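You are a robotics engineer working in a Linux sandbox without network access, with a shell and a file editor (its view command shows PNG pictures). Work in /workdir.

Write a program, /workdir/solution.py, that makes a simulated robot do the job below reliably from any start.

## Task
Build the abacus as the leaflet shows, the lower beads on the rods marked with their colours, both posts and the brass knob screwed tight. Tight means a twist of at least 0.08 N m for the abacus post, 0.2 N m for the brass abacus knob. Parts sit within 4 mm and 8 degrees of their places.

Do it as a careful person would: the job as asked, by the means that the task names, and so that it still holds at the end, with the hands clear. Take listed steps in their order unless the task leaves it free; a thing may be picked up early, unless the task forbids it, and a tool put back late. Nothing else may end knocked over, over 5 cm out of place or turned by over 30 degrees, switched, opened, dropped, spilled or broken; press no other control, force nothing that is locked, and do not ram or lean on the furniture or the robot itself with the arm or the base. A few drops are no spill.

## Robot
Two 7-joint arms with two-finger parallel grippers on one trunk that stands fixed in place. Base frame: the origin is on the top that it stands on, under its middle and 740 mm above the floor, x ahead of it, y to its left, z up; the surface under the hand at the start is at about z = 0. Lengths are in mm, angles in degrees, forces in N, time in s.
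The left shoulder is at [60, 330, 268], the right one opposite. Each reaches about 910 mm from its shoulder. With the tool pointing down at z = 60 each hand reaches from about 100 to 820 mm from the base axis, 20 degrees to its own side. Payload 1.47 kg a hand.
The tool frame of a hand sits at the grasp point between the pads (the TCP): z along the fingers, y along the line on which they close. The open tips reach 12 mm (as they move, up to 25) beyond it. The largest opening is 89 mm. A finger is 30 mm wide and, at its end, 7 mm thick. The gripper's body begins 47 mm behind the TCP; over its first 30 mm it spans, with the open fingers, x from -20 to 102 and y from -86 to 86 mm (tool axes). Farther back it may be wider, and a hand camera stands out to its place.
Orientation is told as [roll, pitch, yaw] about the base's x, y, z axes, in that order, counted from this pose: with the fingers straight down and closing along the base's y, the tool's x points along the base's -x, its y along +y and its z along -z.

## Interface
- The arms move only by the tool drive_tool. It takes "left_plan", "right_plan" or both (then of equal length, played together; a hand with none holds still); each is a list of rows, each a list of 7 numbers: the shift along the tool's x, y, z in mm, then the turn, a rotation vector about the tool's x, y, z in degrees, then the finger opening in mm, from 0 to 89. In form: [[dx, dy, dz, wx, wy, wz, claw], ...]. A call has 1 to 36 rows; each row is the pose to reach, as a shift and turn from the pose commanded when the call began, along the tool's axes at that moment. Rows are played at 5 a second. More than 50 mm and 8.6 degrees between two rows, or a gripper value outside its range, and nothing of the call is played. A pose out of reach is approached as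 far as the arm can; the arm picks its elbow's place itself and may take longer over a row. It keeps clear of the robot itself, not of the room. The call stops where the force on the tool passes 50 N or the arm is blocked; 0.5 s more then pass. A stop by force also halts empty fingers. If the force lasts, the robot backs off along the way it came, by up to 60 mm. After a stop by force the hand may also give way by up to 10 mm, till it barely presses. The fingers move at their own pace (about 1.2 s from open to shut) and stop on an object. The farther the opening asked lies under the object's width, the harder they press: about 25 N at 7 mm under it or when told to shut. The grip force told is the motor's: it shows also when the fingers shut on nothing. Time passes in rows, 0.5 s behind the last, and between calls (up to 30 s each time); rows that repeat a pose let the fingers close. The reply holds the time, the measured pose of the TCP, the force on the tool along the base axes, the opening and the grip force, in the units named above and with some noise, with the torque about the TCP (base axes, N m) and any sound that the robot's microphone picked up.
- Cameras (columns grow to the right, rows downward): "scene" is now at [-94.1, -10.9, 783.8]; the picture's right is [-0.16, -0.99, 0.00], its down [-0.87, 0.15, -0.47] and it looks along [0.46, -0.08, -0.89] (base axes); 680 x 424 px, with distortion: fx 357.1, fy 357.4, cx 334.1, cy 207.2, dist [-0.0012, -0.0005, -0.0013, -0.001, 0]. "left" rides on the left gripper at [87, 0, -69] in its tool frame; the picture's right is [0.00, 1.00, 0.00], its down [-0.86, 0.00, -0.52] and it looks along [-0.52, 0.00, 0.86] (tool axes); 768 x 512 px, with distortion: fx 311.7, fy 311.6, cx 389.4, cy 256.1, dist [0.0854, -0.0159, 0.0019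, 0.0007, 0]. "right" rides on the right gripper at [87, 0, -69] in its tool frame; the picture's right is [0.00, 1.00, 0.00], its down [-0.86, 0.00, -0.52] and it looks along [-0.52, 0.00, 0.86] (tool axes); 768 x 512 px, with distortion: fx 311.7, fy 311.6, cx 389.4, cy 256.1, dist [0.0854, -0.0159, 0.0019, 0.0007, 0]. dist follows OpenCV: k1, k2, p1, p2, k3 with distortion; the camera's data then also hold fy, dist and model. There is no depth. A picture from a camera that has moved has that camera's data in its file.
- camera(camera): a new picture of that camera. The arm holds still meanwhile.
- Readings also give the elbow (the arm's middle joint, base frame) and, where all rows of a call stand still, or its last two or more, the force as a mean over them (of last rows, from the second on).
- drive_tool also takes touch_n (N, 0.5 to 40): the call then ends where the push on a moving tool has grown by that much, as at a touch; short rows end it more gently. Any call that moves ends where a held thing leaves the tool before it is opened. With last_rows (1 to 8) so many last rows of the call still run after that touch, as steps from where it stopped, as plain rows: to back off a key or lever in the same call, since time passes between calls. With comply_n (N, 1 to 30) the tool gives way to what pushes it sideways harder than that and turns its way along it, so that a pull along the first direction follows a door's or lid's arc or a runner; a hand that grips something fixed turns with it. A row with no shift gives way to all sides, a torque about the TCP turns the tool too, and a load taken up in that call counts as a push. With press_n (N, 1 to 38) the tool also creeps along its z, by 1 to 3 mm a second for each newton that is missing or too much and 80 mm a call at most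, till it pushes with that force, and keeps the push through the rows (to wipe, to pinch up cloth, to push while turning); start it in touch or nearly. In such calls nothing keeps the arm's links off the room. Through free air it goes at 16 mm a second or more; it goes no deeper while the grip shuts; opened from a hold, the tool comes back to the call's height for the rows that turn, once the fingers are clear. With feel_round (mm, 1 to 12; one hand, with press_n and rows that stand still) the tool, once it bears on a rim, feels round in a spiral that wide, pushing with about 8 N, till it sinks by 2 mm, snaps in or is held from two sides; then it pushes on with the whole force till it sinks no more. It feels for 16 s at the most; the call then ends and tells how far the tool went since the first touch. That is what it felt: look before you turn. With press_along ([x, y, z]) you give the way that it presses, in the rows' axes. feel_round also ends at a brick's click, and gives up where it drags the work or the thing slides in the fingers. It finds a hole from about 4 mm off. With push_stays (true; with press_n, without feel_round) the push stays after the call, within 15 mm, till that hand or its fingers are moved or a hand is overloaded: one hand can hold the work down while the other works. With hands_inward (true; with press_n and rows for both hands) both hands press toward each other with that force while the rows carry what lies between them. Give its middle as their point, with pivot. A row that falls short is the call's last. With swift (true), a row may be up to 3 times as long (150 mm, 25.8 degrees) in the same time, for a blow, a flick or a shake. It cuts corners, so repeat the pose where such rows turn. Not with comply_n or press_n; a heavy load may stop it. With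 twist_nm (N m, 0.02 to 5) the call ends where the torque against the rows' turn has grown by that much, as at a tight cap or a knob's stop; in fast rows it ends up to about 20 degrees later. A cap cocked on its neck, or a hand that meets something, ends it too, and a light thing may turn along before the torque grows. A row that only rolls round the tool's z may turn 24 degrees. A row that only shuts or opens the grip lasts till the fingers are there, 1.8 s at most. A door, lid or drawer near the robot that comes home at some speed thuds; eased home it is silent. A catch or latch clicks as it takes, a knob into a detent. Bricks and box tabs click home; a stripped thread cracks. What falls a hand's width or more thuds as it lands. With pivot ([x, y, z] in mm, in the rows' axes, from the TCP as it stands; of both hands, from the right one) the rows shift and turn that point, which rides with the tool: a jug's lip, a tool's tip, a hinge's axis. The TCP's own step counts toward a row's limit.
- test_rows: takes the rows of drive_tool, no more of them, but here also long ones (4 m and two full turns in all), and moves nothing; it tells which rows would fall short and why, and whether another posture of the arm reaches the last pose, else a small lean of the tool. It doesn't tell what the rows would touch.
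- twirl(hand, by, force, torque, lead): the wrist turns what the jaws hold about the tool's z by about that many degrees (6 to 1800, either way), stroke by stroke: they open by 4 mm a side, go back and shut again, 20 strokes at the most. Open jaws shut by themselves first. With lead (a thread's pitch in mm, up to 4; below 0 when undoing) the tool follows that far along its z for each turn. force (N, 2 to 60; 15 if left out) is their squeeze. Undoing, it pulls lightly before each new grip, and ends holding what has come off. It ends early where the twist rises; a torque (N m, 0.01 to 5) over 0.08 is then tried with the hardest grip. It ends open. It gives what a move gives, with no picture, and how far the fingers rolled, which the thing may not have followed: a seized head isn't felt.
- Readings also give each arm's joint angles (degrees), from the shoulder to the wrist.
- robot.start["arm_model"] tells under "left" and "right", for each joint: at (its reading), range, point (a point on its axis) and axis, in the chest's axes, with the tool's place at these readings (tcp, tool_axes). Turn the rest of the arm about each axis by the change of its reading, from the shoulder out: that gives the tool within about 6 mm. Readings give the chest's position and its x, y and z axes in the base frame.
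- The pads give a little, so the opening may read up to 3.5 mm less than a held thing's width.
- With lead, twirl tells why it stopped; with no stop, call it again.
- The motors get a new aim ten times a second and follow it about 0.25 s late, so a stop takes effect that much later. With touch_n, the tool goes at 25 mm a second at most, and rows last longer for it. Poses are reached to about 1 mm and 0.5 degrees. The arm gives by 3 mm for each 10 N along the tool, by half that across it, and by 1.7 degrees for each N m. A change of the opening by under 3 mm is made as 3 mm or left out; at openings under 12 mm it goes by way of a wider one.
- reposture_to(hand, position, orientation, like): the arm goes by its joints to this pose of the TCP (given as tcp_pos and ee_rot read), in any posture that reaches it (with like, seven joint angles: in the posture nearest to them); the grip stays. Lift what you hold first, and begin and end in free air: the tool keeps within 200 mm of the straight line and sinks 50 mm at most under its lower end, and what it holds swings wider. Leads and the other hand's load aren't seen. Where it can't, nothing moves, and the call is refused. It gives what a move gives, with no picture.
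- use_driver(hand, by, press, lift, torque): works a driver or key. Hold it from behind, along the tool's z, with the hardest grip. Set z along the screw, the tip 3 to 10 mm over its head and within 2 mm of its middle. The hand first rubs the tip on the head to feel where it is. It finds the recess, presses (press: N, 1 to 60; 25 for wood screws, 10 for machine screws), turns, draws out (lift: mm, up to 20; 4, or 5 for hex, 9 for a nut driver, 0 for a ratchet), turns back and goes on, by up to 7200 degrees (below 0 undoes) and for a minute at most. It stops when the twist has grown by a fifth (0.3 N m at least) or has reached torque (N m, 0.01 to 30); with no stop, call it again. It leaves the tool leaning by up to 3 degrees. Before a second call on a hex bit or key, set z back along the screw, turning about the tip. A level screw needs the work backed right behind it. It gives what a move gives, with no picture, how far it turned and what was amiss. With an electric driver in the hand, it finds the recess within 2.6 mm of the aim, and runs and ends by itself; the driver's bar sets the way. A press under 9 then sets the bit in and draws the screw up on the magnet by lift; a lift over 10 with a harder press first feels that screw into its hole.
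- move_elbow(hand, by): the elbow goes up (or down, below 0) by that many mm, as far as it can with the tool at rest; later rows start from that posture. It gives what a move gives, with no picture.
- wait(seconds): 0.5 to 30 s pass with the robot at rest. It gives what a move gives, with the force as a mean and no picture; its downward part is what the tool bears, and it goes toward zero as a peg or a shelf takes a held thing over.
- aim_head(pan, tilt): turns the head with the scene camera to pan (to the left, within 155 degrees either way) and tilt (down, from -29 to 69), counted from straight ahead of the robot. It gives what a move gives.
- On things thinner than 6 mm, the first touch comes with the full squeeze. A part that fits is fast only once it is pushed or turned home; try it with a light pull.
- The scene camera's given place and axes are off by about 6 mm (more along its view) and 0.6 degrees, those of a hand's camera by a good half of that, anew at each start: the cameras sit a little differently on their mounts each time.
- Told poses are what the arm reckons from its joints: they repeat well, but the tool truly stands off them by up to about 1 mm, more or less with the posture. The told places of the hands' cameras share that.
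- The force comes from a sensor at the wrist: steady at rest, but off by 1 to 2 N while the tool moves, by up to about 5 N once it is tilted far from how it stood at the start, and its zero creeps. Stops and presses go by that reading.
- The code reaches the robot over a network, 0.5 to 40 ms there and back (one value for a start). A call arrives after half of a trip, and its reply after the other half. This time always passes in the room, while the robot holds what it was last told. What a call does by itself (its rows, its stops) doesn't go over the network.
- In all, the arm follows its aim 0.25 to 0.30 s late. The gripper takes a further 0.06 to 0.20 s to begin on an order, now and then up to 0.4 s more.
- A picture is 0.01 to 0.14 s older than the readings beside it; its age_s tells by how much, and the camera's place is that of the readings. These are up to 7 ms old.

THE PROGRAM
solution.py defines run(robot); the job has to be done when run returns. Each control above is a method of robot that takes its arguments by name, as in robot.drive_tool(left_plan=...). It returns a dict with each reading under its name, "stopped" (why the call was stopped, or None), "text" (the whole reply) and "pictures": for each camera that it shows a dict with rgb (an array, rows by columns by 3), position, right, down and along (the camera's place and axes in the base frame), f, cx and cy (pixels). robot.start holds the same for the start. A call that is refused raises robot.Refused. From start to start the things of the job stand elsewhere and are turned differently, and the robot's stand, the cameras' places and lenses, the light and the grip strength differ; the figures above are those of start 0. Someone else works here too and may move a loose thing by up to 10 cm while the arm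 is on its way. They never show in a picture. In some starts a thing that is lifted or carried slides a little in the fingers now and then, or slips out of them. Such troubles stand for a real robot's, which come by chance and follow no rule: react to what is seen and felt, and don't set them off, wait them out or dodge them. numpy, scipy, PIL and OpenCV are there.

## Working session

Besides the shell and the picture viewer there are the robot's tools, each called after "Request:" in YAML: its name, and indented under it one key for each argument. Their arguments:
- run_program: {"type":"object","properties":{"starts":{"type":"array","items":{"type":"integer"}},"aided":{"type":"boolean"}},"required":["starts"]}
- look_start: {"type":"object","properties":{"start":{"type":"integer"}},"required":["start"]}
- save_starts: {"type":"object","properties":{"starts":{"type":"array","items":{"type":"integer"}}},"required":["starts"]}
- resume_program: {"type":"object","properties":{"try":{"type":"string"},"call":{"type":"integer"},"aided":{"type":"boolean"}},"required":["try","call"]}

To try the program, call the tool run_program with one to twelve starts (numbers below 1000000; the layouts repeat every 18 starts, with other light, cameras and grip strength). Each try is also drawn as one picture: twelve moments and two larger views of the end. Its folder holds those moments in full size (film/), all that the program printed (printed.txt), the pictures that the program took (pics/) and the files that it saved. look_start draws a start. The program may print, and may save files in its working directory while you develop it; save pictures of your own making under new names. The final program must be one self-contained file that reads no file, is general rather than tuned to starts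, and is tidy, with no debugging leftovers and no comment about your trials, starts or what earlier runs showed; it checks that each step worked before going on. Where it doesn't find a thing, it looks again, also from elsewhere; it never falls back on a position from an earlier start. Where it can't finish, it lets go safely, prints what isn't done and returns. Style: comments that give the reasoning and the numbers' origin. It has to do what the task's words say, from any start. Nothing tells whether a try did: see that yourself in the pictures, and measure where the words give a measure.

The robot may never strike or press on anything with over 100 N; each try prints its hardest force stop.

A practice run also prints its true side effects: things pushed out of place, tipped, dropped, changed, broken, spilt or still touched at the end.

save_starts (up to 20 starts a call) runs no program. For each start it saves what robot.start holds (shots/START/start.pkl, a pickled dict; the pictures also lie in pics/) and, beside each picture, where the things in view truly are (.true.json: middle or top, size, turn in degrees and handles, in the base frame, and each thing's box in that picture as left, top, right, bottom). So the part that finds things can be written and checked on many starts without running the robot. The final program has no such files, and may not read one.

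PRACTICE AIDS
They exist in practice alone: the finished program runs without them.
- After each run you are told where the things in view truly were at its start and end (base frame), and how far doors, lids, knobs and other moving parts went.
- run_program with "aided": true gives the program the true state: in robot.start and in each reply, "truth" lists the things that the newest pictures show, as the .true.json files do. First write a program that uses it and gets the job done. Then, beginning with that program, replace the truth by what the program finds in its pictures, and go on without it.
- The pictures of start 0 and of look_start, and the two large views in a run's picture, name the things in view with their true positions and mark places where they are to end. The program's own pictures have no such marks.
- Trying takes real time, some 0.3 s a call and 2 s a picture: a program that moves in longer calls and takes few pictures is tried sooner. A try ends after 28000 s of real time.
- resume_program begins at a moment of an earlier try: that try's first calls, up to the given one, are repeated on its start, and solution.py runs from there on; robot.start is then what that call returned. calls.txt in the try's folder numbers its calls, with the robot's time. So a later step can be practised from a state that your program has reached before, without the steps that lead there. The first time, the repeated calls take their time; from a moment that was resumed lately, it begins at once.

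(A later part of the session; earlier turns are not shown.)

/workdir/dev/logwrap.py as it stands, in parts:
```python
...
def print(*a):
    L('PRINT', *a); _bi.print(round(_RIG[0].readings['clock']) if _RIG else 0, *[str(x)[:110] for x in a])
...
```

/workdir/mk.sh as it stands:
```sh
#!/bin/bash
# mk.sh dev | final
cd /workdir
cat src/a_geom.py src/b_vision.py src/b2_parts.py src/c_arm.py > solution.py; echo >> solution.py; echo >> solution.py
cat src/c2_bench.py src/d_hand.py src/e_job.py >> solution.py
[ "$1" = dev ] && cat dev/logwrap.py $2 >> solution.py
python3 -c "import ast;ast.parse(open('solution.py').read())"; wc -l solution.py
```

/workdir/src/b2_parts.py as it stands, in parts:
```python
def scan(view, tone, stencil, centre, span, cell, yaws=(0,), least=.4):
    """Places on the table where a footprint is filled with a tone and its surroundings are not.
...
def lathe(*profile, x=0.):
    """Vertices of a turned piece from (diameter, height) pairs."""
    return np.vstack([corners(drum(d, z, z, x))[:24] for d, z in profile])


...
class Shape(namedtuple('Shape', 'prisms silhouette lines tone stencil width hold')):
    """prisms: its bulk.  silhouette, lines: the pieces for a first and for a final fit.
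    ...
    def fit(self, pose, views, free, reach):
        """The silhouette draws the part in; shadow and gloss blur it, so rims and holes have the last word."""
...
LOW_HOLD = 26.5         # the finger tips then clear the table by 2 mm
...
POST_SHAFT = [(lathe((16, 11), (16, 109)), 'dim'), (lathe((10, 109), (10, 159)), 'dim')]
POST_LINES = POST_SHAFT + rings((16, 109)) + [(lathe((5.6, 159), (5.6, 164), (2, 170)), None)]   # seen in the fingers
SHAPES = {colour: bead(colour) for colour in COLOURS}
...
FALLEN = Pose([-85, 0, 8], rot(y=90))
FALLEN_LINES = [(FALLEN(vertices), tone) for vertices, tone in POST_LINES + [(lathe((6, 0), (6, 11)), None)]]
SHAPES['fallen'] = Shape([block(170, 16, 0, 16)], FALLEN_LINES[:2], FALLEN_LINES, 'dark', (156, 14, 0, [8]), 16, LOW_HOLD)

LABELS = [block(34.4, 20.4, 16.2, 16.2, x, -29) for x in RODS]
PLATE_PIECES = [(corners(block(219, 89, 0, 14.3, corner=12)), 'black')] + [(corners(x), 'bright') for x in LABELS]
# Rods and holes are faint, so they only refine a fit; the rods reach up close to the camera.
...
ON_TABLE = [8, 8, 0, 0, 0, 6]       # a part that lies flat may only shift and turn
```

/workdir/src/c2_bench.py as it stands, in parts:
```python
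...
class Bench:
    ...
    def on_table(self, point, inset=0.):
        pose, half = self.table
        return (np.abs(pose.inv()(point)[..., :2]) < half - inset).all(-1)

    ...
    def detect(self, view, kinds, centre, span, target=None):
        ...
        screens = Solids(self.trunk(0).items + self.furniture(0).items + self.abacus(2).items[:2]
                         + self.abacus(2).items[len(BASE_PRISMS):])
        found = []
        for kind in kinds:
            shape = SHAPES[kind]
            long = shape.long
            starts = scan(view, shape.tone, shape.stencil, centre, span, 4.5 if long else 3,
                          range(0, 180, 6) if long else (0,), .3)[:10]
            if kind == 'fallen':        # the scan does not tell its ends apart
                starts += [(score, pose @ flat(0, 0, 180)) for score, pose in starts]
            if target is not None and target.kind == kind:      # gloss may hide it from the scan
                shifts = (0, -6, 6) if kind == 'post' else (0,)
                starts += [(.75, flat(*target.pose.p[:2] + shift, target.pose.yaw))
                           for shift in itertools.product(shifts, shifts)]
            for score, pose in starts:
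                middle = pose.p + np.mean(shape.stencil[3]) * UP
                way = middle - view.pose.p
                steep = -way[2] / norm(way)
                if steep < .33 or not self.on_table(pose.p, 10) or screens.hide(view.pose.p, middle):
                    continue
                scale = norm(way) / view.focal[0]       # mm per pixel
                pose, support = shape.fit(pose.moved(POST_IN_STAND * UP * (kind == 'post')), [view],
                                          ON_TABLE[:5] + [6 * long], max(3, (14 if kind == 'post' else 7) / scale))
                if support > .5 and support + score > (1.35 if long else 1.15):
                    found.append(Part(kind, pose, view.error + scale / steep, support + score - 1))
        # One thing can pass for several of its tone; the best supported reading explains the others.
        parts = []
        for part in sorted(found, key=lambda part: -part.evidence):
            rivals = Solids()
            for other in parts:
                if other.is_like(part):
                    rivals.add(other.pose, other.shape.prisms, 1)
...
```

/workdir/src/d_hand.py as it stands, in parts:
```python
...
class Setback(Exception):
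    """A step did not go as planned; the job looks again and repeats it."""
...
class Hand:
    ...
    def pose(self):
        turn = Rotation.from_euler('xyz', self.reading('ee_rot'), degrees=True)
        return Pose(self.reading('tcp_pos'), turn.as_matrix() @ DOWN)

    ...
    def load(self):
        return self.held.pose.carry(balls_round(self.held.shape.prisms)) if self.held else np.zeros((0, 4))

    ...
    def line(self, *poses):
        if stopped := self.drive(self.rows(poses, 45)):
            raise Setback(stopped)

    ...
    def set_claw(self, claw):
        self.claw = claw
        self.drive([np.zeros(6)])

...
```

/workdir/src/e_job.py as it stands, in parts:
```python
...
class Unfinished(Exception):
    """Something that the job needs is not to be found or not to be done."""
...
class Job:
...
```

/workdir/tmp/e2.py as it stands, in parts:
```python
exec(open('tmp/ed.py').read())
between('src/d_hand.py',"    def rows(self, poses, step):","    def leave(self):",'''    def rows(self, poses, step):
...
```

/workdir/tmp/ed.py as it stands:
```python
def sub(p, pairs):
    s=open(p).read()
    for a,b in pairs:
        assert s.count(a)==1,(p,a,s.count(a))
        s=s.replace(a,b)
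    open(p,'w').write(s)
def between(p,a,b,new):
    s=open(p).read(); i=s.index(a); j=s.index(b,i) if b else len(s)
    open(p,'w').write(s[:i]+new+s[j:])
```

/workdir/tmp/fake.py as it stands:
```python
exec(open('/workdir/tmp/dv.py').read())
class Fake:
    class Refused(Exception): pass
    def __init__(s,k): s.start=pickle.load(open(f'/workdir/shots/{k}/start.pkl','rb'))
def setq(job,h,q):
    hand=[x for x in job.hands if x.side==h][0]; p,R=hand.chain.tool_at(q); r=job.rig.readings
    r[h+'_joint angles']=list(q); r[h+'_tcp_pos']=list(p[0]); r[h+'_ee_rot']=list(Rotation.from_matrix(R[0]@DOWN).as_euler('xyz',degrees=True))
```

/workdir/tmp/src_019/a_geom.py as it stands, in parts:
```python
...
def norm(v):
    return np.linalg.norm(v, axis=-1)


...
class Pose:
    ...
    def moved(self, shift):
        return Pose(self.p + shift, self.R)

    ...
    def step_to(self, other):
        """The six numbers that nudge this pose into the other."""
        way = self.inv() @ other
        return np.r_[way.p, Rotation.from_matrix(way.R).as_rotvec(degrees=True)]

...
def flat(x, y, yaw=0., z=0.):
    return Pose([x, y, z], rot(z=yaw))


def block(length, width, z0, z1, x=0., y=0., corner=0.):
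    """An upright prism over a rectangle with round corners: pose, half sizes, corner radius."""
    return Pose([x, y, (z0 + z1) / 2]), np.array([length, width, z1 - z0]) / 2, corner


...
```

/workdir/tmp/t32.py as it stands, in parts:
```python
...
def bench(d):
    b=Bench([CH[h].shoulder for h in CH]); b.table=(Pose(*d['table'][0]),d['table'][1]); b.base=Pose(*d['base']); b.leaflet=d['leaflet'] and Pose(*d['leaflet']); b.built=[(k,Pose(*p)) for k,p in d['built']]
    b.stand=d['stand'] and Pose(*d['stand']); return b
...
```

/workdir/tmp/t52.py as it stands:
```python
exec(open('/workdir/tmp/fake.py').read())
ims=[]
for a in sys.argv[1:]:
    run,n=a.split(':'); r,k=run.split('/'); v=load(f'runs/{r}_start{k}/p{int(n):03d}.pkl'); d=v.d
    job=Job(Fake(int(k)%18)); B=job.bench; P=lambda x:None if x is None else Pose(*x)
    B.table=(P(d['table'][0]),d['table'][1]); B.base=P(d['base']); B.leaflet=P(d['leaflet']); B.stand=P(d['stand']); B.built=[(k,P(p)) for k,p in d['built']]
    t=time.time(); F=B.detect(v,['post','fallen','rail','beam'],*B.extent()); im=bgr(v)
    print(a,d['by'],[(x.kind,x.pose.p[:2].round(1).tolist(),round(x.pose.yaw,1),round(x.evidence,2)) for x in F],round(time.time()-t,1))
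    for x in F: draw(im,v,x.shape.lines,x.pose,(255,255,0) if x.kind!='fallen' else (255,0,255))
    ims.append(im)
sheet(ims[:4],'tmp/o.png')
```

View /workdir/tmp/o.png

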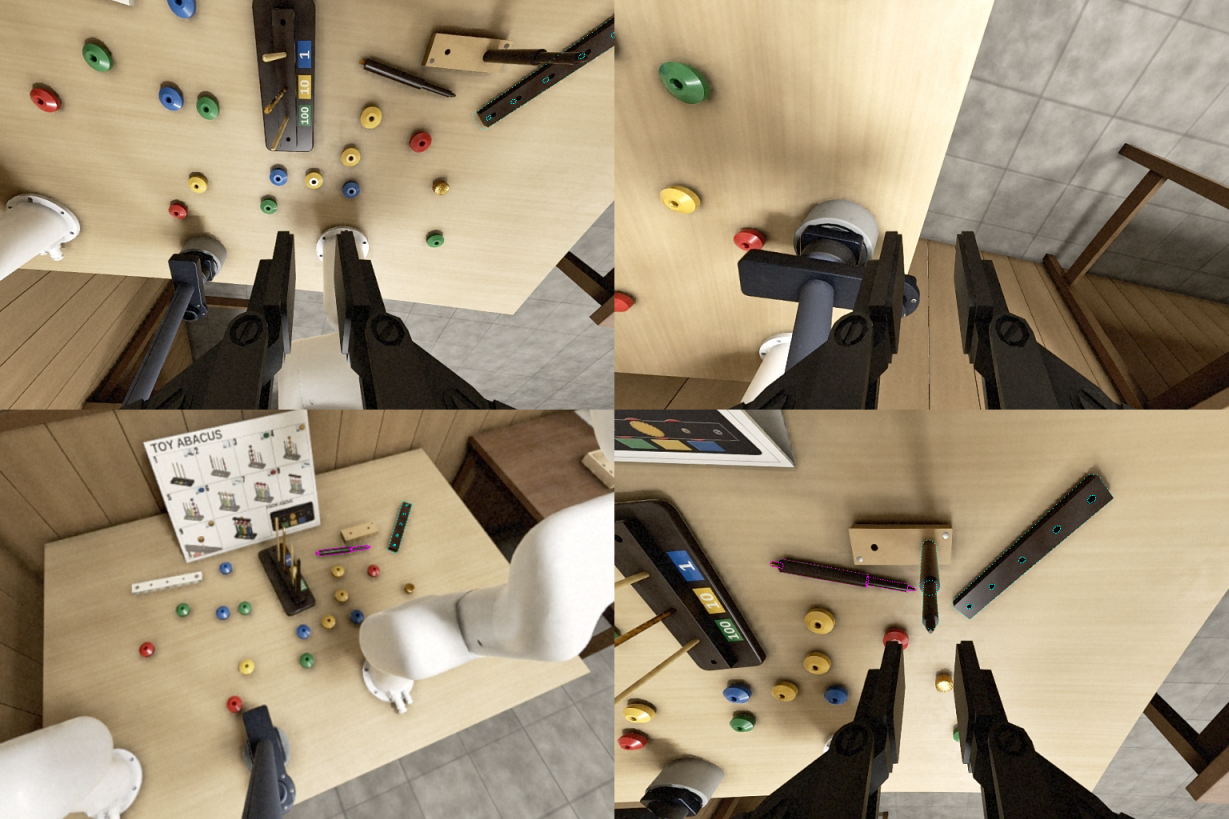

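```bash
cd /workdir; cat > tmp/t53.py <<'E'
exec(open('/workdir/tmp/fake.py').read())
sh=SHAPES['fallen']; T=flat(429.5,-370,-101.1)
for n in (14,15,18,19,22,26,27,28,29):
    v=load(f'runs/020_start21/p{n:03d}.pkl'); o=[]
    for st,cell,dy in ((sh.stencil,4.5,6),((150,14,0,[8]),4.5,4),((150,12,0,[8]),3,4)):
        S=[(round(s,2),p) for s,p in scan(v,'dark',st,T.p[:2],(60,60),cell,range(0,180,dy),.2)][:1]
        o.append([(s,p.p[:2].round().tolist(),round(p.yaw)) for s,p in S])
    S=[(round(s,2),p) for s,p in scan(v,'dark',sh.stencil,T.p[:2],(60,60),4.5,range(0,180,6),.2)][:1]
    sc=norm(T.p-v.pose.p)/v.focal[0]
    f=[sh.fit(p@flat(0,0,a),[v],ON_TABLE,max(3,7/sc)) for s,p in S for a in (0,180)]+[sh.fit(T,[v],ON_TABLE,3)]
    print(n,o,[(p.p[:2].round(1).tolist(),round(p.yaw,1),round(float(s),2)) for p,s in f])
E
python3 tmp/t53.py | sed 's/np.float64//g'
```

```text
14 [[(0.96, [434.0, -370.0], 78)], [(0.97, [434.0, -370.0], 76)], [(0.95, [432.0, -370.0], 80)]] [([434.8, -372.4], (75.7), 0.45), ([433.7, -372.1], (-104.9), 0.46), ([429.3, -369.4], (-101.0), 0.56)]
15 [[(0.95, [434.0, -366.0], 78)], [(0.99, [434.0, -366.0], 80)], [(0.96, [432.0, -370.0], 80)]] [([435.9, -369.9], (76.0), 0.38), ([430.3, -366.3], (-101.1), 0.44), ([429.5, -370.1], (-101.2), 0.55)]
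18 [[(0.92, [434.0, -366.0], 78)], [(0.93, [430.0, -370.0], 80)], [(0.9, [432.0, -367.0], 80)]] [([434.4, -367.6], (77.1), 0.39), ([429.9, -368.9], (-101.1), 0.55), ([429.9, -369.0], (-101.1), 0.58)]
19 [[(0.95, [430.0, -370.0], 78)], [(0.97, [430.0, -366.0], 80)], [(0.95, [430.0, -370.0], 80)]] [([424.2, -370.8], (82.5), 0.39), ([429.7, -369.3], (-101.0), 0.57), ([429.7, -369.3], (-101.0), 0.57)]
22 [[(0.93, [430.0, -348.0], 78)], [(0.95, [430.0, -343.0], 80)], [(0.93, [430.0, -343.0], 80)]] [([429.6, -344.8], (78.6), 0.71), ([429.4, -346.7], (-102.1), 0.82), ([424.0, -372.8], (-102.1), 0.67)]
26 [[(0.94, [434.0, -370.0], 78)], [(0.93, [434.0, -370.0], 76)], [(0.91, [432.0, -367.0], 80)]] [([428.1, -369.1], (80.6), 0.48), ([429.5, -369.9], (-101.2), 0.66), ([429.4, -369.9], (-101.2), 0.66)]
27 [[(0.96, [434.0, -366.0], 78)], [(0.95, [434.0, -361.0], 80)], [(0.97, [432.0, -367.0], 80)]] [([435.6, -366.2], (75.4), 0.35), ([430.8, -370.0], (-103.0), 0.48), ([428.8, -369.4], (-101.1), 0.56)]
28 [[(0.96, [430.0, -374.0], 78)], [(0.98, [430.0, -370.0], 80)], [(0.97, [430.0, -370.0], 80)]] [([429.6, -373.0], (82.5), 0.52), ([428.9, -375.1], (-101.2), 0.56), ([430.2, -368.0], (-101.1), 0.73)]
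29 [[(0.93, [434.0, -366.0], 84)], [(0.94, [434.0, -370.0], 80)], [(0.92, [436.0, -367.0], 80)]] [([430.5, -365.5], (82.6), 0.38), ([432.0, -371.2], (-98.5), 0.45), ([429.2, -370.5], (-101.2), 0.49)]
```

```bash
cd /workdir; cat > tmp/t53.py <<'E'
exec(open('/workdir/tmp/fake.py').read())
sh0=SHAPES['fallen']; T=flat(429.5,-370,-101.1)
def pieces(t,ts): return [(FALLEN(lathe((16,11),(16,109))),t),(FALLEN(lathe((10,109),(10,159))),t),(FALLEN(lathe((5.6,159),(5.6,164),(2,170))),t),(FALLEN(lathe((6,0),(6,11))),ts)]
V={n:load(f'runs/020_start21/p{n:03d}.pkl') for n in (14,15,18,19,26,27,28,29)}
for name,sil,lin in (('dark/dark',pieces('dark',None)[:2],pieces('dark',None)),('dark/None',pieces('dark',None)[:2],pieces(None,None)),('black/None',pieces('black',None)[:2],pieces(None,None)),('dark/None2',pieces('dark',None)[:3],pieces(None,None)[:3])):
  sh=sh0._replace(silhouette=sil,lines=lin); print(name)
  for n,v in V.items():
    S=[(round(s,2),p) for s,p in scan(v,'dark',sh.stencil,T.p[:2],(60,60),4.5,range(0,180,6),.2)][:1]
    sc=norm(T.p-v.pose.p)/v.focal[0]
    f=[sh.fit(p@flat(0,0,a),[v],ON_TABLE,max(3,7/sc)) for s,p in S for a in (0,180)]
    print('  ',n,f'{f[0][1]:.2f} {f[1][1]:.2f}',T.step_to(f[1][0])[[0,1,5]].round(1),f'{fit(lin,T,[v],ON_TABLE,3)[1]:.2f}',end=';')
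  print()
E
python3 tmp/t53.py | sed 's/np.float64//g'
```

```text
dark/dark
   14 0.50 0.52 [-0.6  1.7 -1.7] 0.58;   15 0.45 0.55 [ 0.1  0.  -0. ] 0.55;   18 0.47 0.80 [-0.4  0.2 -0.1] 0.81;   19 0.55 0.86 [-1.   0.1  0.1] 0.86;   26 0.57 0.86 [-0.4  0.2 -0.2] 0.86;   27 0.46 0.50 [-5.4 -0.7 -0.1] 0.63;   28 0.53 0.72 [ 4.9  0.4 -0. ] 0.87;   29 0.47 0.53 [-0.6  2.9  2.1] 0.47;
dark/None
   14 0.76 0.90 [-0.9 -0.5  0.1] 0.88;   15 0.67 0.76 [-0. -0. -0.] 0.77;   18 0.78 0.93 [-0.5  0.1 -0.1] 0.92;   19 0.78 0.90 [-0.9  0.   0.1] 0.90;   26 0.86 0.96 [-0.4  0.1 -0.1] 0.96;   27 0.77 0.82 [-3.3  3.8  0.2] 0.92;   28 0.82 0.84 [ 6.3  0.3 -0.1] 0.97;   29 0.63 0.76 [ 0.5 -1.2  0.4] 0.71;
black/None
   14 0.75 0.89 [-0.7 -0.4  0.1] 0.88;   15 0.70 0.76 [ 0. -0. -0.] 0.77;   18 0.78 0.93 [-0.5  0.1 -0.1] 0.92;   19 0.79 0.90 [-0.9  0.   0.1] 0.90;   26 0.83 0.96 [-0.4  0.1 -0.1] 0.96;   27 0.77 0.82 [-3.3  3.8  0.2] 0.92;   28 0.82 0.83 [ 6.4  0.3 -0.1] 0.97;   29 0.63 0.76 [ 0.5 -1.2  0.4] 0.71;
dark/None2
   14 0.74 0.87 [1.8 3.9 0.1] 0.88;   15 0.65 0.75 [-1.1  5.2 -0.8] 0.73;   18 0.81 0.94 [-0.6  0.1 -0. ] 0.92;   19 0.85 0.89 [-0.9  0.   0.1] 0.88;   26 0.83 0.98 [-0.5  0.2 -0.2] 0.97;   27 0.79 0.81 [-7.3  3.8 -0.1] 0.94;   28 0.88 0.87 [ 6.8  0.3 -0.1] 0.98;   29 0.62 0.80 [-0.3  2.2  2.4] 0.80;
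```

```bash
cd /workdir; cat > tmp/e3.py <<'E'
exec(open('tmp/ed.py').read())
between('src/b2_parts.py',"FALLEN_LINES =","\nLABELS =","""FALLEN_LINES = [(FALLEN(vertices), None) for vertices, _ in [*POST_SHAFT, POST_LINES[-1], (lathe((6, 0), (6, 11)), None)]]
SHAPES['fallen'] = Shape([block(170, 16, 0, 16)], [(vertices, 'dark') for vertices, _ in FALLEN_LINES[:2]], FALLEN_LINES,
                         'dark', (156, 14, 0, [8]), 16, LOW_HOLD)
""")
sub('src/c2_bench.py',[
("""            if kind == 'fallen':        # the scan does not tell its ends apart
                starts += [(score, pose @ flat(0, 0, 180)) for score, pose in starts]
""",""),
("""            for score, pose in starts:
                middle""","""            if kind == 'fallen':        # the scan does not tell its ends apart
                starts = [(score, pose @ flat(shift, 0, turn)) for score, pose in starts if score > .6
                          for shift in (0, -6, 6) for turn in (0, 180)]
            for score, pose in starts:
                middle"""),
("if support > .5 and support + score","if support > (.68 if kind == 'fallen' else .5) and support + score"),
])
E
python3 tmp/e3.py; python3 tmp/t52.py 020/21:14 020/21:15 020/21:18 020/21:22 020/21:26 020/21:27 020/21:28 020/21:29 020/21:1 020/21:2 020/21:8 | sed 's/np.float64//g'; grep -n "83\.\|80\." runs/020_start21/calls.txt | head -5; ./mk.sh dev
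```

```text
020/21:14 recover [('fallen', [431.7, -369.5], (-103.1), (0.78)), ('rail', [447.5, -570.7], (138.5), (0.52))] 1.4
020/21:15 pick [('rail', [452.9, -575.4], (138.5), (0.94)), ('fallen', [429.5, -370.0], (-101.1), (0.72)), ('post', [470.1, -469.6], (0.0), (0.54))] 1.5
020/21:18 measure [('rail', [453.3, -576.0], (138.4), (0.96)), ('fallen', [429.7, -369.6], (-101.2), (0.88)), ('fallen', [759.6, -698.3], (93.1), (0.56))] 2.1
020/21:22 head_views [('rail', [450.3, -550.8], (138.2), (0.93)), ('fallen', [429.5, -346.8], (-102.1), (0.89))] 1.2
020/21:26 hand_views [('rail', [453.5, -575.8], (138.5), (0.96)), ('fallen', [429.7, -369.6], (-101.2), (0.9)), ('fallen', [750.8, -452.0], (-92.3), (0.8)), ('fallen', [750.6, -551.2], (92.1), (0.75))] 1.9
020/21:27 hand_views [('fallen', [428.8, -369.1], (-101.1), (0.88))] 1.2
020/21:28 hand_views [('fallen', [430.3, -367.6], (-101.1), (0.96)), ('fallen', [750.3, -393.1], (-91.9), (0.76)), ('fallen', [750.4, -504.1], (92.3), (0.73)), ('fallen', [750.5, -645.8], (92.1), (0.72)), ('rail', [736.9, -413.2], (88.7), (0.4)), ('post', [463.8, -566.2], (0.0), (0.19))] 2.2
020/21:29 pick [('rail', [452.3, -576.2], (138.4), (0.99)), ('fallen', [431.7, -370.4], (-98.7), (0.67))] 2.2
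020/21:1 head_views [('beam', [479.3, 159.8], (82.6), (0.77)), ('beam', [541.7, 1.8], (89.4), (0.35))] 0.4
020/21:2 head_views [('fallen', [628.4, -251.4], (-88.5), (0.47)), ('beam', [547.2, -224.2], (88.8), (0.42))] 1.0
020/21:8 calibrate [] 1.7
50:50 80.2 s drive_tool
51:51 83.2 s reposture_to
142:142 280.3 s drive_tool
144:144 283.5 s wait
145:145 283.5 s camera
1677 solution.py
```

```bash
cd /workdir; python3 - <<'E'
exec(open('tmp/ed.py').read())
sub('src/c2_bench.py',[("not self.on_table(pose.p, 10)","not self.on_table(pose.p, 30 if long else 10)")])
E
cat > tmp/x_drop.py <<'E'
# dev only: lets the first post go on its way, and stops after the posts
_aim=Job.aim; _dropped=[]
def _aim2(self,hand,kind,seat):
    if kind=='post' and not _dropped:
        _dropped.append(1); rng=np.random.default_rng(int(abs(hand.pose.p[0]*1000)))
        d=(self.bench.base.p-hand.pose.p)*[1,1,0]*rng.uniform(.25,.7)
        hand.line(hand.order.moved(d)); hand.set_claw(30); hand.set_claw(0); raise Setback('DEV DROP')
    return _aim(self,hand,kind,seat)
Job.aim=_aim2
_mount=Job.mount
def _mount2(self,kind,seat,afresh):
    if kind!='post' or self.rig.readings['clock']>620: raise Unfinished('dev stop')
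    return _mount(self,kind,seat,afresh)
Job.mount=_mount2
E
./mk.sh dev tmp/x_drop.py
```

```text
1691 solution.py
```

Request:
run_program:
  starts: [3,0,9,2,13,17]
  aided: true

```text
start 3: the program ran to its end; ended at 361 s after 181 calls; force stops 0; side effects: none; picture: runs/022_start3/film.png
truly, at the start (base frame, mm): toy abacus base middle [398.0, -176.0, 103.0], turned 6.0 degrees; green abacus bead middle [396.0, 116.0, 10.0], turned -138.0 degrees; green abacus bead middle [159.0, -151.0, 10.0], turned 68.0 degrees; green abacus bead middle [117.0, -533.0, 10.0], turned 75.0 degrees; green abacus bead middle [346.0, -42.0, 10.0], turned -144.0 degrees; yellow abacus bead middle [371.0, -323.0, 10.0], turned -36.0 degrees; yellow abacus bead middle [292.0, -304.0, 10.0], turned 25.0 degrees; yellow abacus bead middle [234.0, -240.0, 10.0], turned 155.0 degrees; yellow abacus bead middle [194.0, -5.0, 10.0], turned 64.0 degrees; blue abacus bead middle [484.0, -23.0, 10.0], turned 124.0 degrees; blue abacus bead middle [223.0, -319.0, 10.0], turned 127.0 degrees; blue abacus bead middle [232.0, -169.0, 10.0], turned 60.0 degrees; blue abacus bead middle [353.0, 17.0, 10.0], turned 175.0 degrees; red abacus bead middle [334.0, -423.0, 10.0], turned -160.0 degrees; red abacus bead middle [121.0, 44.0, 10.0], turned -162.0 degrees; red abacus bead middle [320.0, 220.0, 10.0], turned -168.0 degrees
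truly, at the end (base frame, mm): toy abacus base middle [398.0, -176.0, 103.0], turned 6.0 degrees; green abacus bead middle [396.0, 116.0, 10.0], turned -138.0 degrees; green abacus bead middle [159.0, -151.0, 10.0], turned 68.0 degrees; green abacus bead middle [117.0, -533.0, 10.0], turned 75.0 degrees; green abacus bead middle [346.0, -42.0, 10.0], turned -144.0 degrees; yellow abacus bead middle [371.0, -323.0, 10.0], turned -36.0 degrees; yellow abacus bead middle [292.0, -304.0, 10.0], turned 25.0 degrees; yellow abacus bead middle [234.0, -240.0, 10.0], turned 155.0 degrees; yellow abacus bead middle [194.0, -5.0, 10.0], turned 64.0 degrees; blue abacus bead middle [484.0, -23.0, 10.0], turned 124.0 degrees; blue abacus bead middle [223.0, -319.0, 10.0], turned 127.0 degrees; blue abacus bead middle [232.0, -169.0, 10.0], turned 60.0 degrees; blue abacus bead middle [353.0, 17.0, 10.0], turned 175.0 degrees; red abacus bead middle [334.0, -423.0, 10.0], turned -160.0 degrees; red abacus bead middle [121.0, 44.0, 10.0], turned -162.0 degrees; red abacus bead middle [320.0, 220.0, 10.0], turned -168.0 degrees
86 Trying again: DEV DROP
355 Stopped: a post part within reach is not to be found. Not mounted: post, green, green, green, green, yellow, y

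start 0: the program ran to its end; ended at 363 s after 189 calls; force stops 0; side effects: none; picture: runs/022_start0/film.png
truly, at the start (base frame, mm): toy abacus base middle [380.0, -98.0, 103.0], turned -90.0 degrees; green abacus bead middle [197.0, -161.0, 10.0], turned -179.0 degrees; green abacus bead middle [356.0, 79.0, 10.0], turned -21.0 degrees; green abacus bead middle [239.0, -105.0, 10.0], turned -108.0 degrees; green abacus bead middle [295.0, 263.0, 10.0], turned 117.0 degrees; yellow abacus bead middle [76.0, -198.0, 10.0], turned -72.0 degrees; yellow abacus bead middle [294.0, -21.0, 10.0], turned 100.0 degrees; yellow abacus bead middle [524.0, -153.0, 10.0], turned -136.0 degrees; yellow abacus bead middle [76.0, 222.0, 10.0], turned 172.0 degrees; blue abacus bead middle [104.0, 84.0, 10.0], turned -24.0 degrees; blue abacus bead middle [448.0, -451.0, 10.0], turned 137.0 degrees; blue abacus bead middle [213.0, 18.0, 10.0], turned -172.0 degrees; blue abacus bead middle [379.0, 256.0, 10.0], turned -140.0 degrees; red abacus bead middle [196.0, -386.0, 10.0], turned 123.0 degrees; red abacus bead middle [142.0, 184.0, 10.0], turned -100.0 degrees; red abacus bead middle [501.0, 28.0, 10.0], turned 97.0 degrees
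truly, at the end (base frame, mm): toy abacus base middle [380.0, -98.0, 103.0], turned -90.0 degrees; green abacus bead middle [197.0, -161.0, 10.0], turned -179.0 degrees; green abacus bead middle [356.0, 79.0, 10.0], turned -21.0 degrees; green abacus bead middle [239.0, -105.0, 10.0], turned -108.0 degrees; green abacus bead middle [295.0, 263.0, 10.0], turned 117.0 degrees; yellow abacus bead middle [76.0, -198.0, 10.0], turned -72.0 degrees; yellow abacus bead middle [294.0, -21.0, 10.0], turned 100.0 degrees; yellow abacus bead middle [524.0, -153.0, 10.0], turned -136.0 degrees; yellow abacus bead middle [76.0, 222.0, 10.0], turned 172.0 degrees; blue abacus bead middle [104.0, 84.0, 10.0], turned -24.0 degrees; blue abacus bead middle [448.0, -451.0, 10.0], turned 137.0 degrees; blue abacus bead middle [213.0, 18.0, 10.0], turned -172.0 degrees; blue abacus bead middle [379.0, 256.0, 10.0], turned -140.0 degrees; red abacus bead middle [196.0, -386.0, 10.0], turned 123.0 degrees; red abacus bead middle [142.0, 184.0, 10.0], turned -100.0 degrees; red abacus bead middle [501.0, 28.0, 10.0], turned 97.0 degrees
85 Trying again: DEV DROP
358 Stopped: a post part within reach is not to be found. Not mounted: post, green, green, green, green, yellow, y

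start 9: the program ran to its end; ended at 381 s after 199 calls; force stops 0; side effects: none; picture: runs/022_start9/film.png
truly, at the start (base frame, mm): toy abacus base middle [457.0, 389.0, 103.0], turned 180.0 degrees; green abacus bead middle [544.0, 211.0, 10.0], turned -62.0 degrees; green abacus bead middle [230.0, 217.0, 10.0], turned -163.0 degrees; green abacus bead middle [327.0, 174.0, 10.0], turned 90.0 degrees; green abacus bead middle [308.0, 512.0, 10.0], turned 116.0 degrees; yellow abacus bead middle [393.0, -232.0, 10.0], turned 169.0 degrees; yellow abacus bead middle [96.0, -57.0, 10.0], turned 31.0 degrees; yellow abacus bead middle [289.0, 70.0, 10.0], turned -68.0 degrees; yellow abacus bead middle [215.0, 294.0, 10.0], turned -127.0 degrees; blue abacus bead middle [525.0, 53.0, 10.0], turned -1.0 degrees; blue abacus bead middle [474.0, 248.0, 10.0], turned 86.0 degrees; blue abacus bead middle [396.0, 201.0, 10.0], turned -9.0 degrees; red abacus bead middle [148.0, 48.0, 10.0], turned -23.0 degrees; red abacus bead middle [418.0, 588.0, 10.0], turned 157.0 degrees; white abacus beam middle [522.0, 613.0, 6.0], turned 115.0 degrees; black abacus rail middle [341.0, -103.0, 7.0], turned -14.0 degrees
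truly, at the end (base frame, mm): toy abacus base middle [457.0, 389.0, 103.0], turned 180.0 degrees; green abacus bead middle [573.0, 192.0, 10.0], turned -30.0 degrees; green abacus bead middle [230.0, 217.0, 10.0], turned -163.0 degrees; green abacus bead middle [327.0, 174.0, 10.0], turned 90.0 degrees; green abacus bead middle [308.0, 512.0, 10.0], turned 116.0 degrees; yellow abacus bead middle [393.0, -232.0, 10.0], turned 169.0 degrees; yellow abacus bead middle [96.0, -57.0, 10.0], turned 31.0 degrees; yellow abacus bead middle [289.0, 70.0, 10.0], turned -68.0 degrees; yellow abacus bead middle [215.0, 294.0, 10.0], turned -127.0 degrees; blue abacus bead middle [525.0, 53.0, 10.0], turned -1.0 degrees; blue abacus bead middle [474.0, 249.0, 10.0], turned 86.0 degrees; blue abacus bead middle [396.0, 201.0, 10.0], turned -9.0 degrees; red abacus bead middle [148.0, 48.0, 10.0], turned -23.0 degrees; red abacus bead middle [418.0, 588.0, 10.0], turned 157.0 degrees; white abacus beam middle [522.0, 613.0, 6.0], turned 115.0 degrees; black abacus rail middle [341.0, -103.0, 7.0], turned -14.0 degrees
110 Trying again: DEV DROP
376 Stopped: a post part within reach is not to be found. Not mounted: post, green, green, green, green, yellow, y

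start 2: the program ran to its end; ended at 304 s after 168 calls; force stops 0; side effects: none; picture: runs/022_start2/film.png
truly, at the start (base frame, mm): toy abacus base middle [413.0, -140.0, 103.0], turned 97.0 degrees; green abacus bead middle [-32.0, 118.0, 10.0], turned 83.0 degrees; green abacus bead middle [178.0, 119.0, 10.0], turned -96.0 degrees; green abacus bead middle [302.0, -429.0, 10.0], turned 109.0 degrees; green abacus bead middle [291.0, 65.0, 10.0], turned -143.0 degrees; yellow abacus bead middle [260.0, -172.0, 10.0], turned -118.0 degrees; yellow abacus bead middle [296.0, -53.0, 10.0], turned -43.0 degrees; yellow abacus bead middle [173.0, -17.0, 10.0], turned -44.0 degrees; blue abacus bead middle [331.0, 133.0, 10.0], turned 73.0 degrees; blue abacus bead middle [281.0, -266.0, 10.0], turned -9.0 degrees; blue abacus bead middle [104.0, 230.0, 10.0], turned 96.0 degrees; blue abacus bead middle [278.0, 314.0, 10.0], turned 70.0 degrees; red abacus bead middle [220.0, -439.0, 10.0], turned -114.0 degrees; red abacus bead middle [62.0, -64.0, 10.0], turned 170.0 degrees; red abacus bead middle [402.0, 98.0, 10.0], turned -93.0 degrees; white abacus beam middle [483.0, 197.0, 6.0], turned -167.0 degrees
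truly, at the end (base frame, mm): toy abacus base middle [412.0, -140.0, 103.0], turned 97.0 degrees; green abacus bead middle [-32.0, 118.0, 10.0], turned 83.0 degrees; green abacus bead middle [178.0, 119.0, 10.0], turned -96.0 degrees; green abacus bead middle [302.0, -429.0, 10.0], turned 109.0 degrees; green abacus bead middle [291.0, 65.0, 10.0], turned -143.0 degrees; yellow abacus bead middle [260.0, -172.0, 10.0], turned -118.0 degrees; yellow abacus bead middle [296.0, -53.0, 10.0], turned -43.0 degrees; yellow abacus bead middle [173.0, -17.0, 10.0], turned -44.0 degrees; blue abacus bead middle [331.0, 133.0, 10.0], turned 73.0 degrees; blue abacus bead middle [281.0, -266.0, 10.0], turned -9.0 degrees; blue abacus bead middle [104.0, 230.0, 10.0], turned 96.0 degrees; blue abacus bead middle [278.0, 314.0, 10.0], turned 70.0 degrees; red abacus bead middle [220.0, -439.0, 10.0], turned -114.0 degrees; red abacus bead middle [62.0, -64.0, 10.0], turned 170.0 degrees; red abacus bead middle [402.0, 98.0, 10.0], turned -93.0 degrees; white abacus beam middle [483.0, 197.0, 6.0], turned -167.0 degrees
84 Trying again: DEV DROP
acked(way.goal, 45), way.goal, step=5)
    ~~~~~~~~~^^^^^^^^^^^^^^^^^^^^^^^^^^^^^^^^^^^^^^^^
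  File "solution.py", line 905, in feel
    return self.drive(self.rows(poses, step), touch_n=touch)
           ~~~~~~~~~~^^^^^^^^^^^^^^^^^^^^^^^^^^^^^^^^^^^^^^^
  File "solution.py", line 890, in drive
    stopped = self.rig.call('drive_tool', **self.plan(rows), **guards)
  File "solution.py", line 1612, in _call2
    try: s = _call(self, control, **kw)
             ~~~~~^^^^^^^^^^^^^^^^^^^^^
  File "solution.py", line 1029, in call
    self.readings = getattr(self.robot, control)(**arguments)
                    ~~~~~~~~~~~~~~~~~~~~~~~~~~~~^^^^^^^^^^^^^
    return self._answer()
           ~~~~~~~~~~~~^^
Refused: the rows must be a list of 1 to 36 entries

start 13: the program ran to its end; ended at 351 s after 176 calls; force stops 0; side effects: none; picture: runs/022_start13/film.png
truly, at the start (base frame, mm): toy abacus base middle [344.0, -90.0, 103.0], turned -80.0 degrees; green abacus bead middle [120.0, -180.0, 10.0], turned 81.0 degrees; green abacus bead middle [42.0, -125.0, 10.0], turned -60.0 degrees; green abacus bead middle [380.0, -302.0, 10.0], turned 179.0 degrees; green abacus bead middle [85.0, 30.0, 10.0], turned 123.0 degrees; yellow abacus bead middle [55.0, -247.0, 10.0], turned 58.0 degrees; yellow abacus bead middle [222.0, 187.0, 10.0], turned 13.0 degrees; blue abacus bead middle [147.0, 135.0, 10.0], turned -14.0 degrees; blue abacus bead middle [219.0, 311.0, 10.0], turned -133.0 degrees; blue abacus bead middle [242.0, -115.0, 10.0], turned -171.0 degrees; red abacus bead middle [170.0, -104.0, 10.0], turned -137.0 degrees; red abacus bead middle [38.0, 133.0, 10.0], turned 126.0 degrees; red abacus bead middle [150.0, 62.0, 10.0], turned 153.0 degrees; white abacus beam middle [369.0, 137.0, 6.0], turned 98.0 degrees;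 black abacus rail middle [287.0, -341.0, 7.0], turned -90.0 degrees; abacus post middle [370.0, -360.0, 94.0], turned -90.0 degrees
truly, at the end (base frame, mm): toy abacus base middle [343.0, -90.0, 103.0], turned -79.0 degrees; green abacus bead middle [120.0, -180.0, 10.0], turned 81.0 degrees; green abacus bead middle [42.0, -125.0, 10.0], turned -60.0 degrees; green abacus bead middle [380.0, -302.0, 10.0], turned 179.0 degrees; green abacus bead middle [85.0, 30.0, 10.0], turned 123.0 degrees; yellow abacus bead middle [201.0, -454.0, 10.0], turned 30.0 degrees; yellow abacus bead middle [55.0, -247.0, 10.0], turned 58.0 degrees; yellow abacus bead middle [186.0, -552.0, 10.0], turned -31.0 degrees; yellow abacus bead middle [222.0, 187.0, 10.0], turned 13.0 degrees; blue abacus bead middle [147.0, 135.0, 10.0], turned -14.0 degrees; blue abacus bead middle [85.0, -466.0, 10.0], turned -17.0 degrees; blue abacus bead middle [219.0, 311.0, 10.0], turned -133.0 degrees; blue abacus bead middle [242.0, -115.0, 10.0], turned -171.0 degrees; red abacus bead middle [170.0, -104.0, 10.0], turned -137.0 degrees; red abacus bead middle [38.0, 133.0, 10.0], turned 126.0 degrees; red abacus bead middle [150.0, 62.0, 10.0], turned 153.0 degrees
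85 Trying again: DEV DROP
345 Stopped: a post part within reach is not to be found. Not mounted: post, green, green, green, green, yellow, y

start 17: the program ran to its end; ended at 472 s after 280 calls; force stops 0; side effects: none; picture: runs/022_start17/film.png
truly, at the start (base frame, mm): toy abacus base middle [423.0, 152.0, 103.0], turned -83.0 degrees; green abacus bead middle [265.0, 400.0, 10.0], turned 65.0 degrees; green abacus bead middle [180.0, 42.0, 10.0], turned 126.0 degrees; green abacus bead middle [537.0, -48.0, 10.0], turned -9.0 degrees; green abacus bead middle [311.0, 252.0, 10.0], turned -90.0 degrees; yellow abacus bead middle [315.0, -42.0, 10.0], turned -156.0 degrees; yellow abacus bead middle [110.0, -99.0, 10.0], turned -40.0 degrees; yellow abacus bead middle [303.0, 109.0, 10.0], turned -54.0 degrees; yellow abacus bead middle [345.0, 317.0, 10.0], turned 16.0 degrees; blue abacus bead middle [226.0, 118.0, 10.0], turned 162.0 degrees; blue abacus bead middle [543.0, 125.0, 10.0], turned 88.0 degrees; blue abacus bead middle [147.0, 238.0, 10.0], turned -112.0 degrees; red abacus bead middle [87.0, 14.0, 10.0], turned -14.0 degrees; red abacus bead middle [428.0, 573.0, 10.0], turned -157.0 degrees; white abacus beam middle [461.0, 404.0, 6.0], turned 44.0 degrees; black abacus rail middle [299.0, -306.0, 7.0], turned 38.0 degrees
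truly, at the end (base frame, mm): toy abacus base middle [423.0, 152.0, 103.0], turned -83.0 degrees; green abacus bead middle [265.0, 400.0, 10.0], turned 65.0 degrees; green abacus bead middle [180.0, 42.0, 10.0], turned 126.0 degrees; green abacus bead middle [537.0, -48.0, 10.0], turned -9.0 degrees; green abacus bead middle [311.0, 252.0, 10.0], turned -90.0 degrees; yellow abacus bead middle [315.0, -42.0, 10.0], turned -156.0 degrees; yellow abacus bead middle [110.0, -99.0, 10.0], turned -40.0 degrees; yellow abacus bead middle [303.0, 109.0, 10.0], turned -54.0 degrees; yellow abacus bead middle [345.0, 317.0, 10.0], turned 16.0 degrees; blue abacus bead middle [226.0, 118.0, 10.0], turned 162.0 degrees; blue abacus bead middle [543.0, 125.0, 10.0], turned 88.0 degrees; blue abacus bead middle [147.0, 238.0, 10.0], turned -112.0 degrees; blue abacus bead middle [165.0, 476.0, 10.0], turned 117.0 degrees; red abacus bead middle [87.0, 14.0, 10.0], turned -14.0 degrees; red abacus bead middle [428.0, 573.0, 10.0], turned -157.0 degrees; red abacus bead middle [137.0, 404.0, 10.0], turned -177.0 degrees
92 Trying again: DEV DROP
347 Trying again: no grip on a post part
acked(way.goal, 45), way.goal, step=5)
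    ~~~~~~~~~^^^^^^^^^^^^^^^^^^^^^^^^^^^^^^^^^^^^^^^^
  File "solution.py", line 905, in feel
    return self.drive(self.rows(poses, step), touch_n=touch)
           ~~~~~~~~~~^^^^^^^^^^^^^^^^^^^^^^^^^^^^^^^^^^^^^^^
  File "solution.py", line 890, in drive
    stopped = self.rig.call('drive_tool', **self.plan(rows), **guards)
  File "solution.py", line 1612, in _call2
    try: s = _call(self, control, **kw)
             ~~~~~^^^^^^^^^^^^^^^^^^^^^
  File "solution.py", line 1029, in call
    self.readings = getattr(self.robot, control)(**arguments)
                    ~~~~~~~~~~~~~~~~~~~~~~~~~~~~^^^^^^^^^^^^^
    return self._answer()
           ~~~~~~~~~~~~^^
Refused: the rows must be a list of 1 to 36 entries
```

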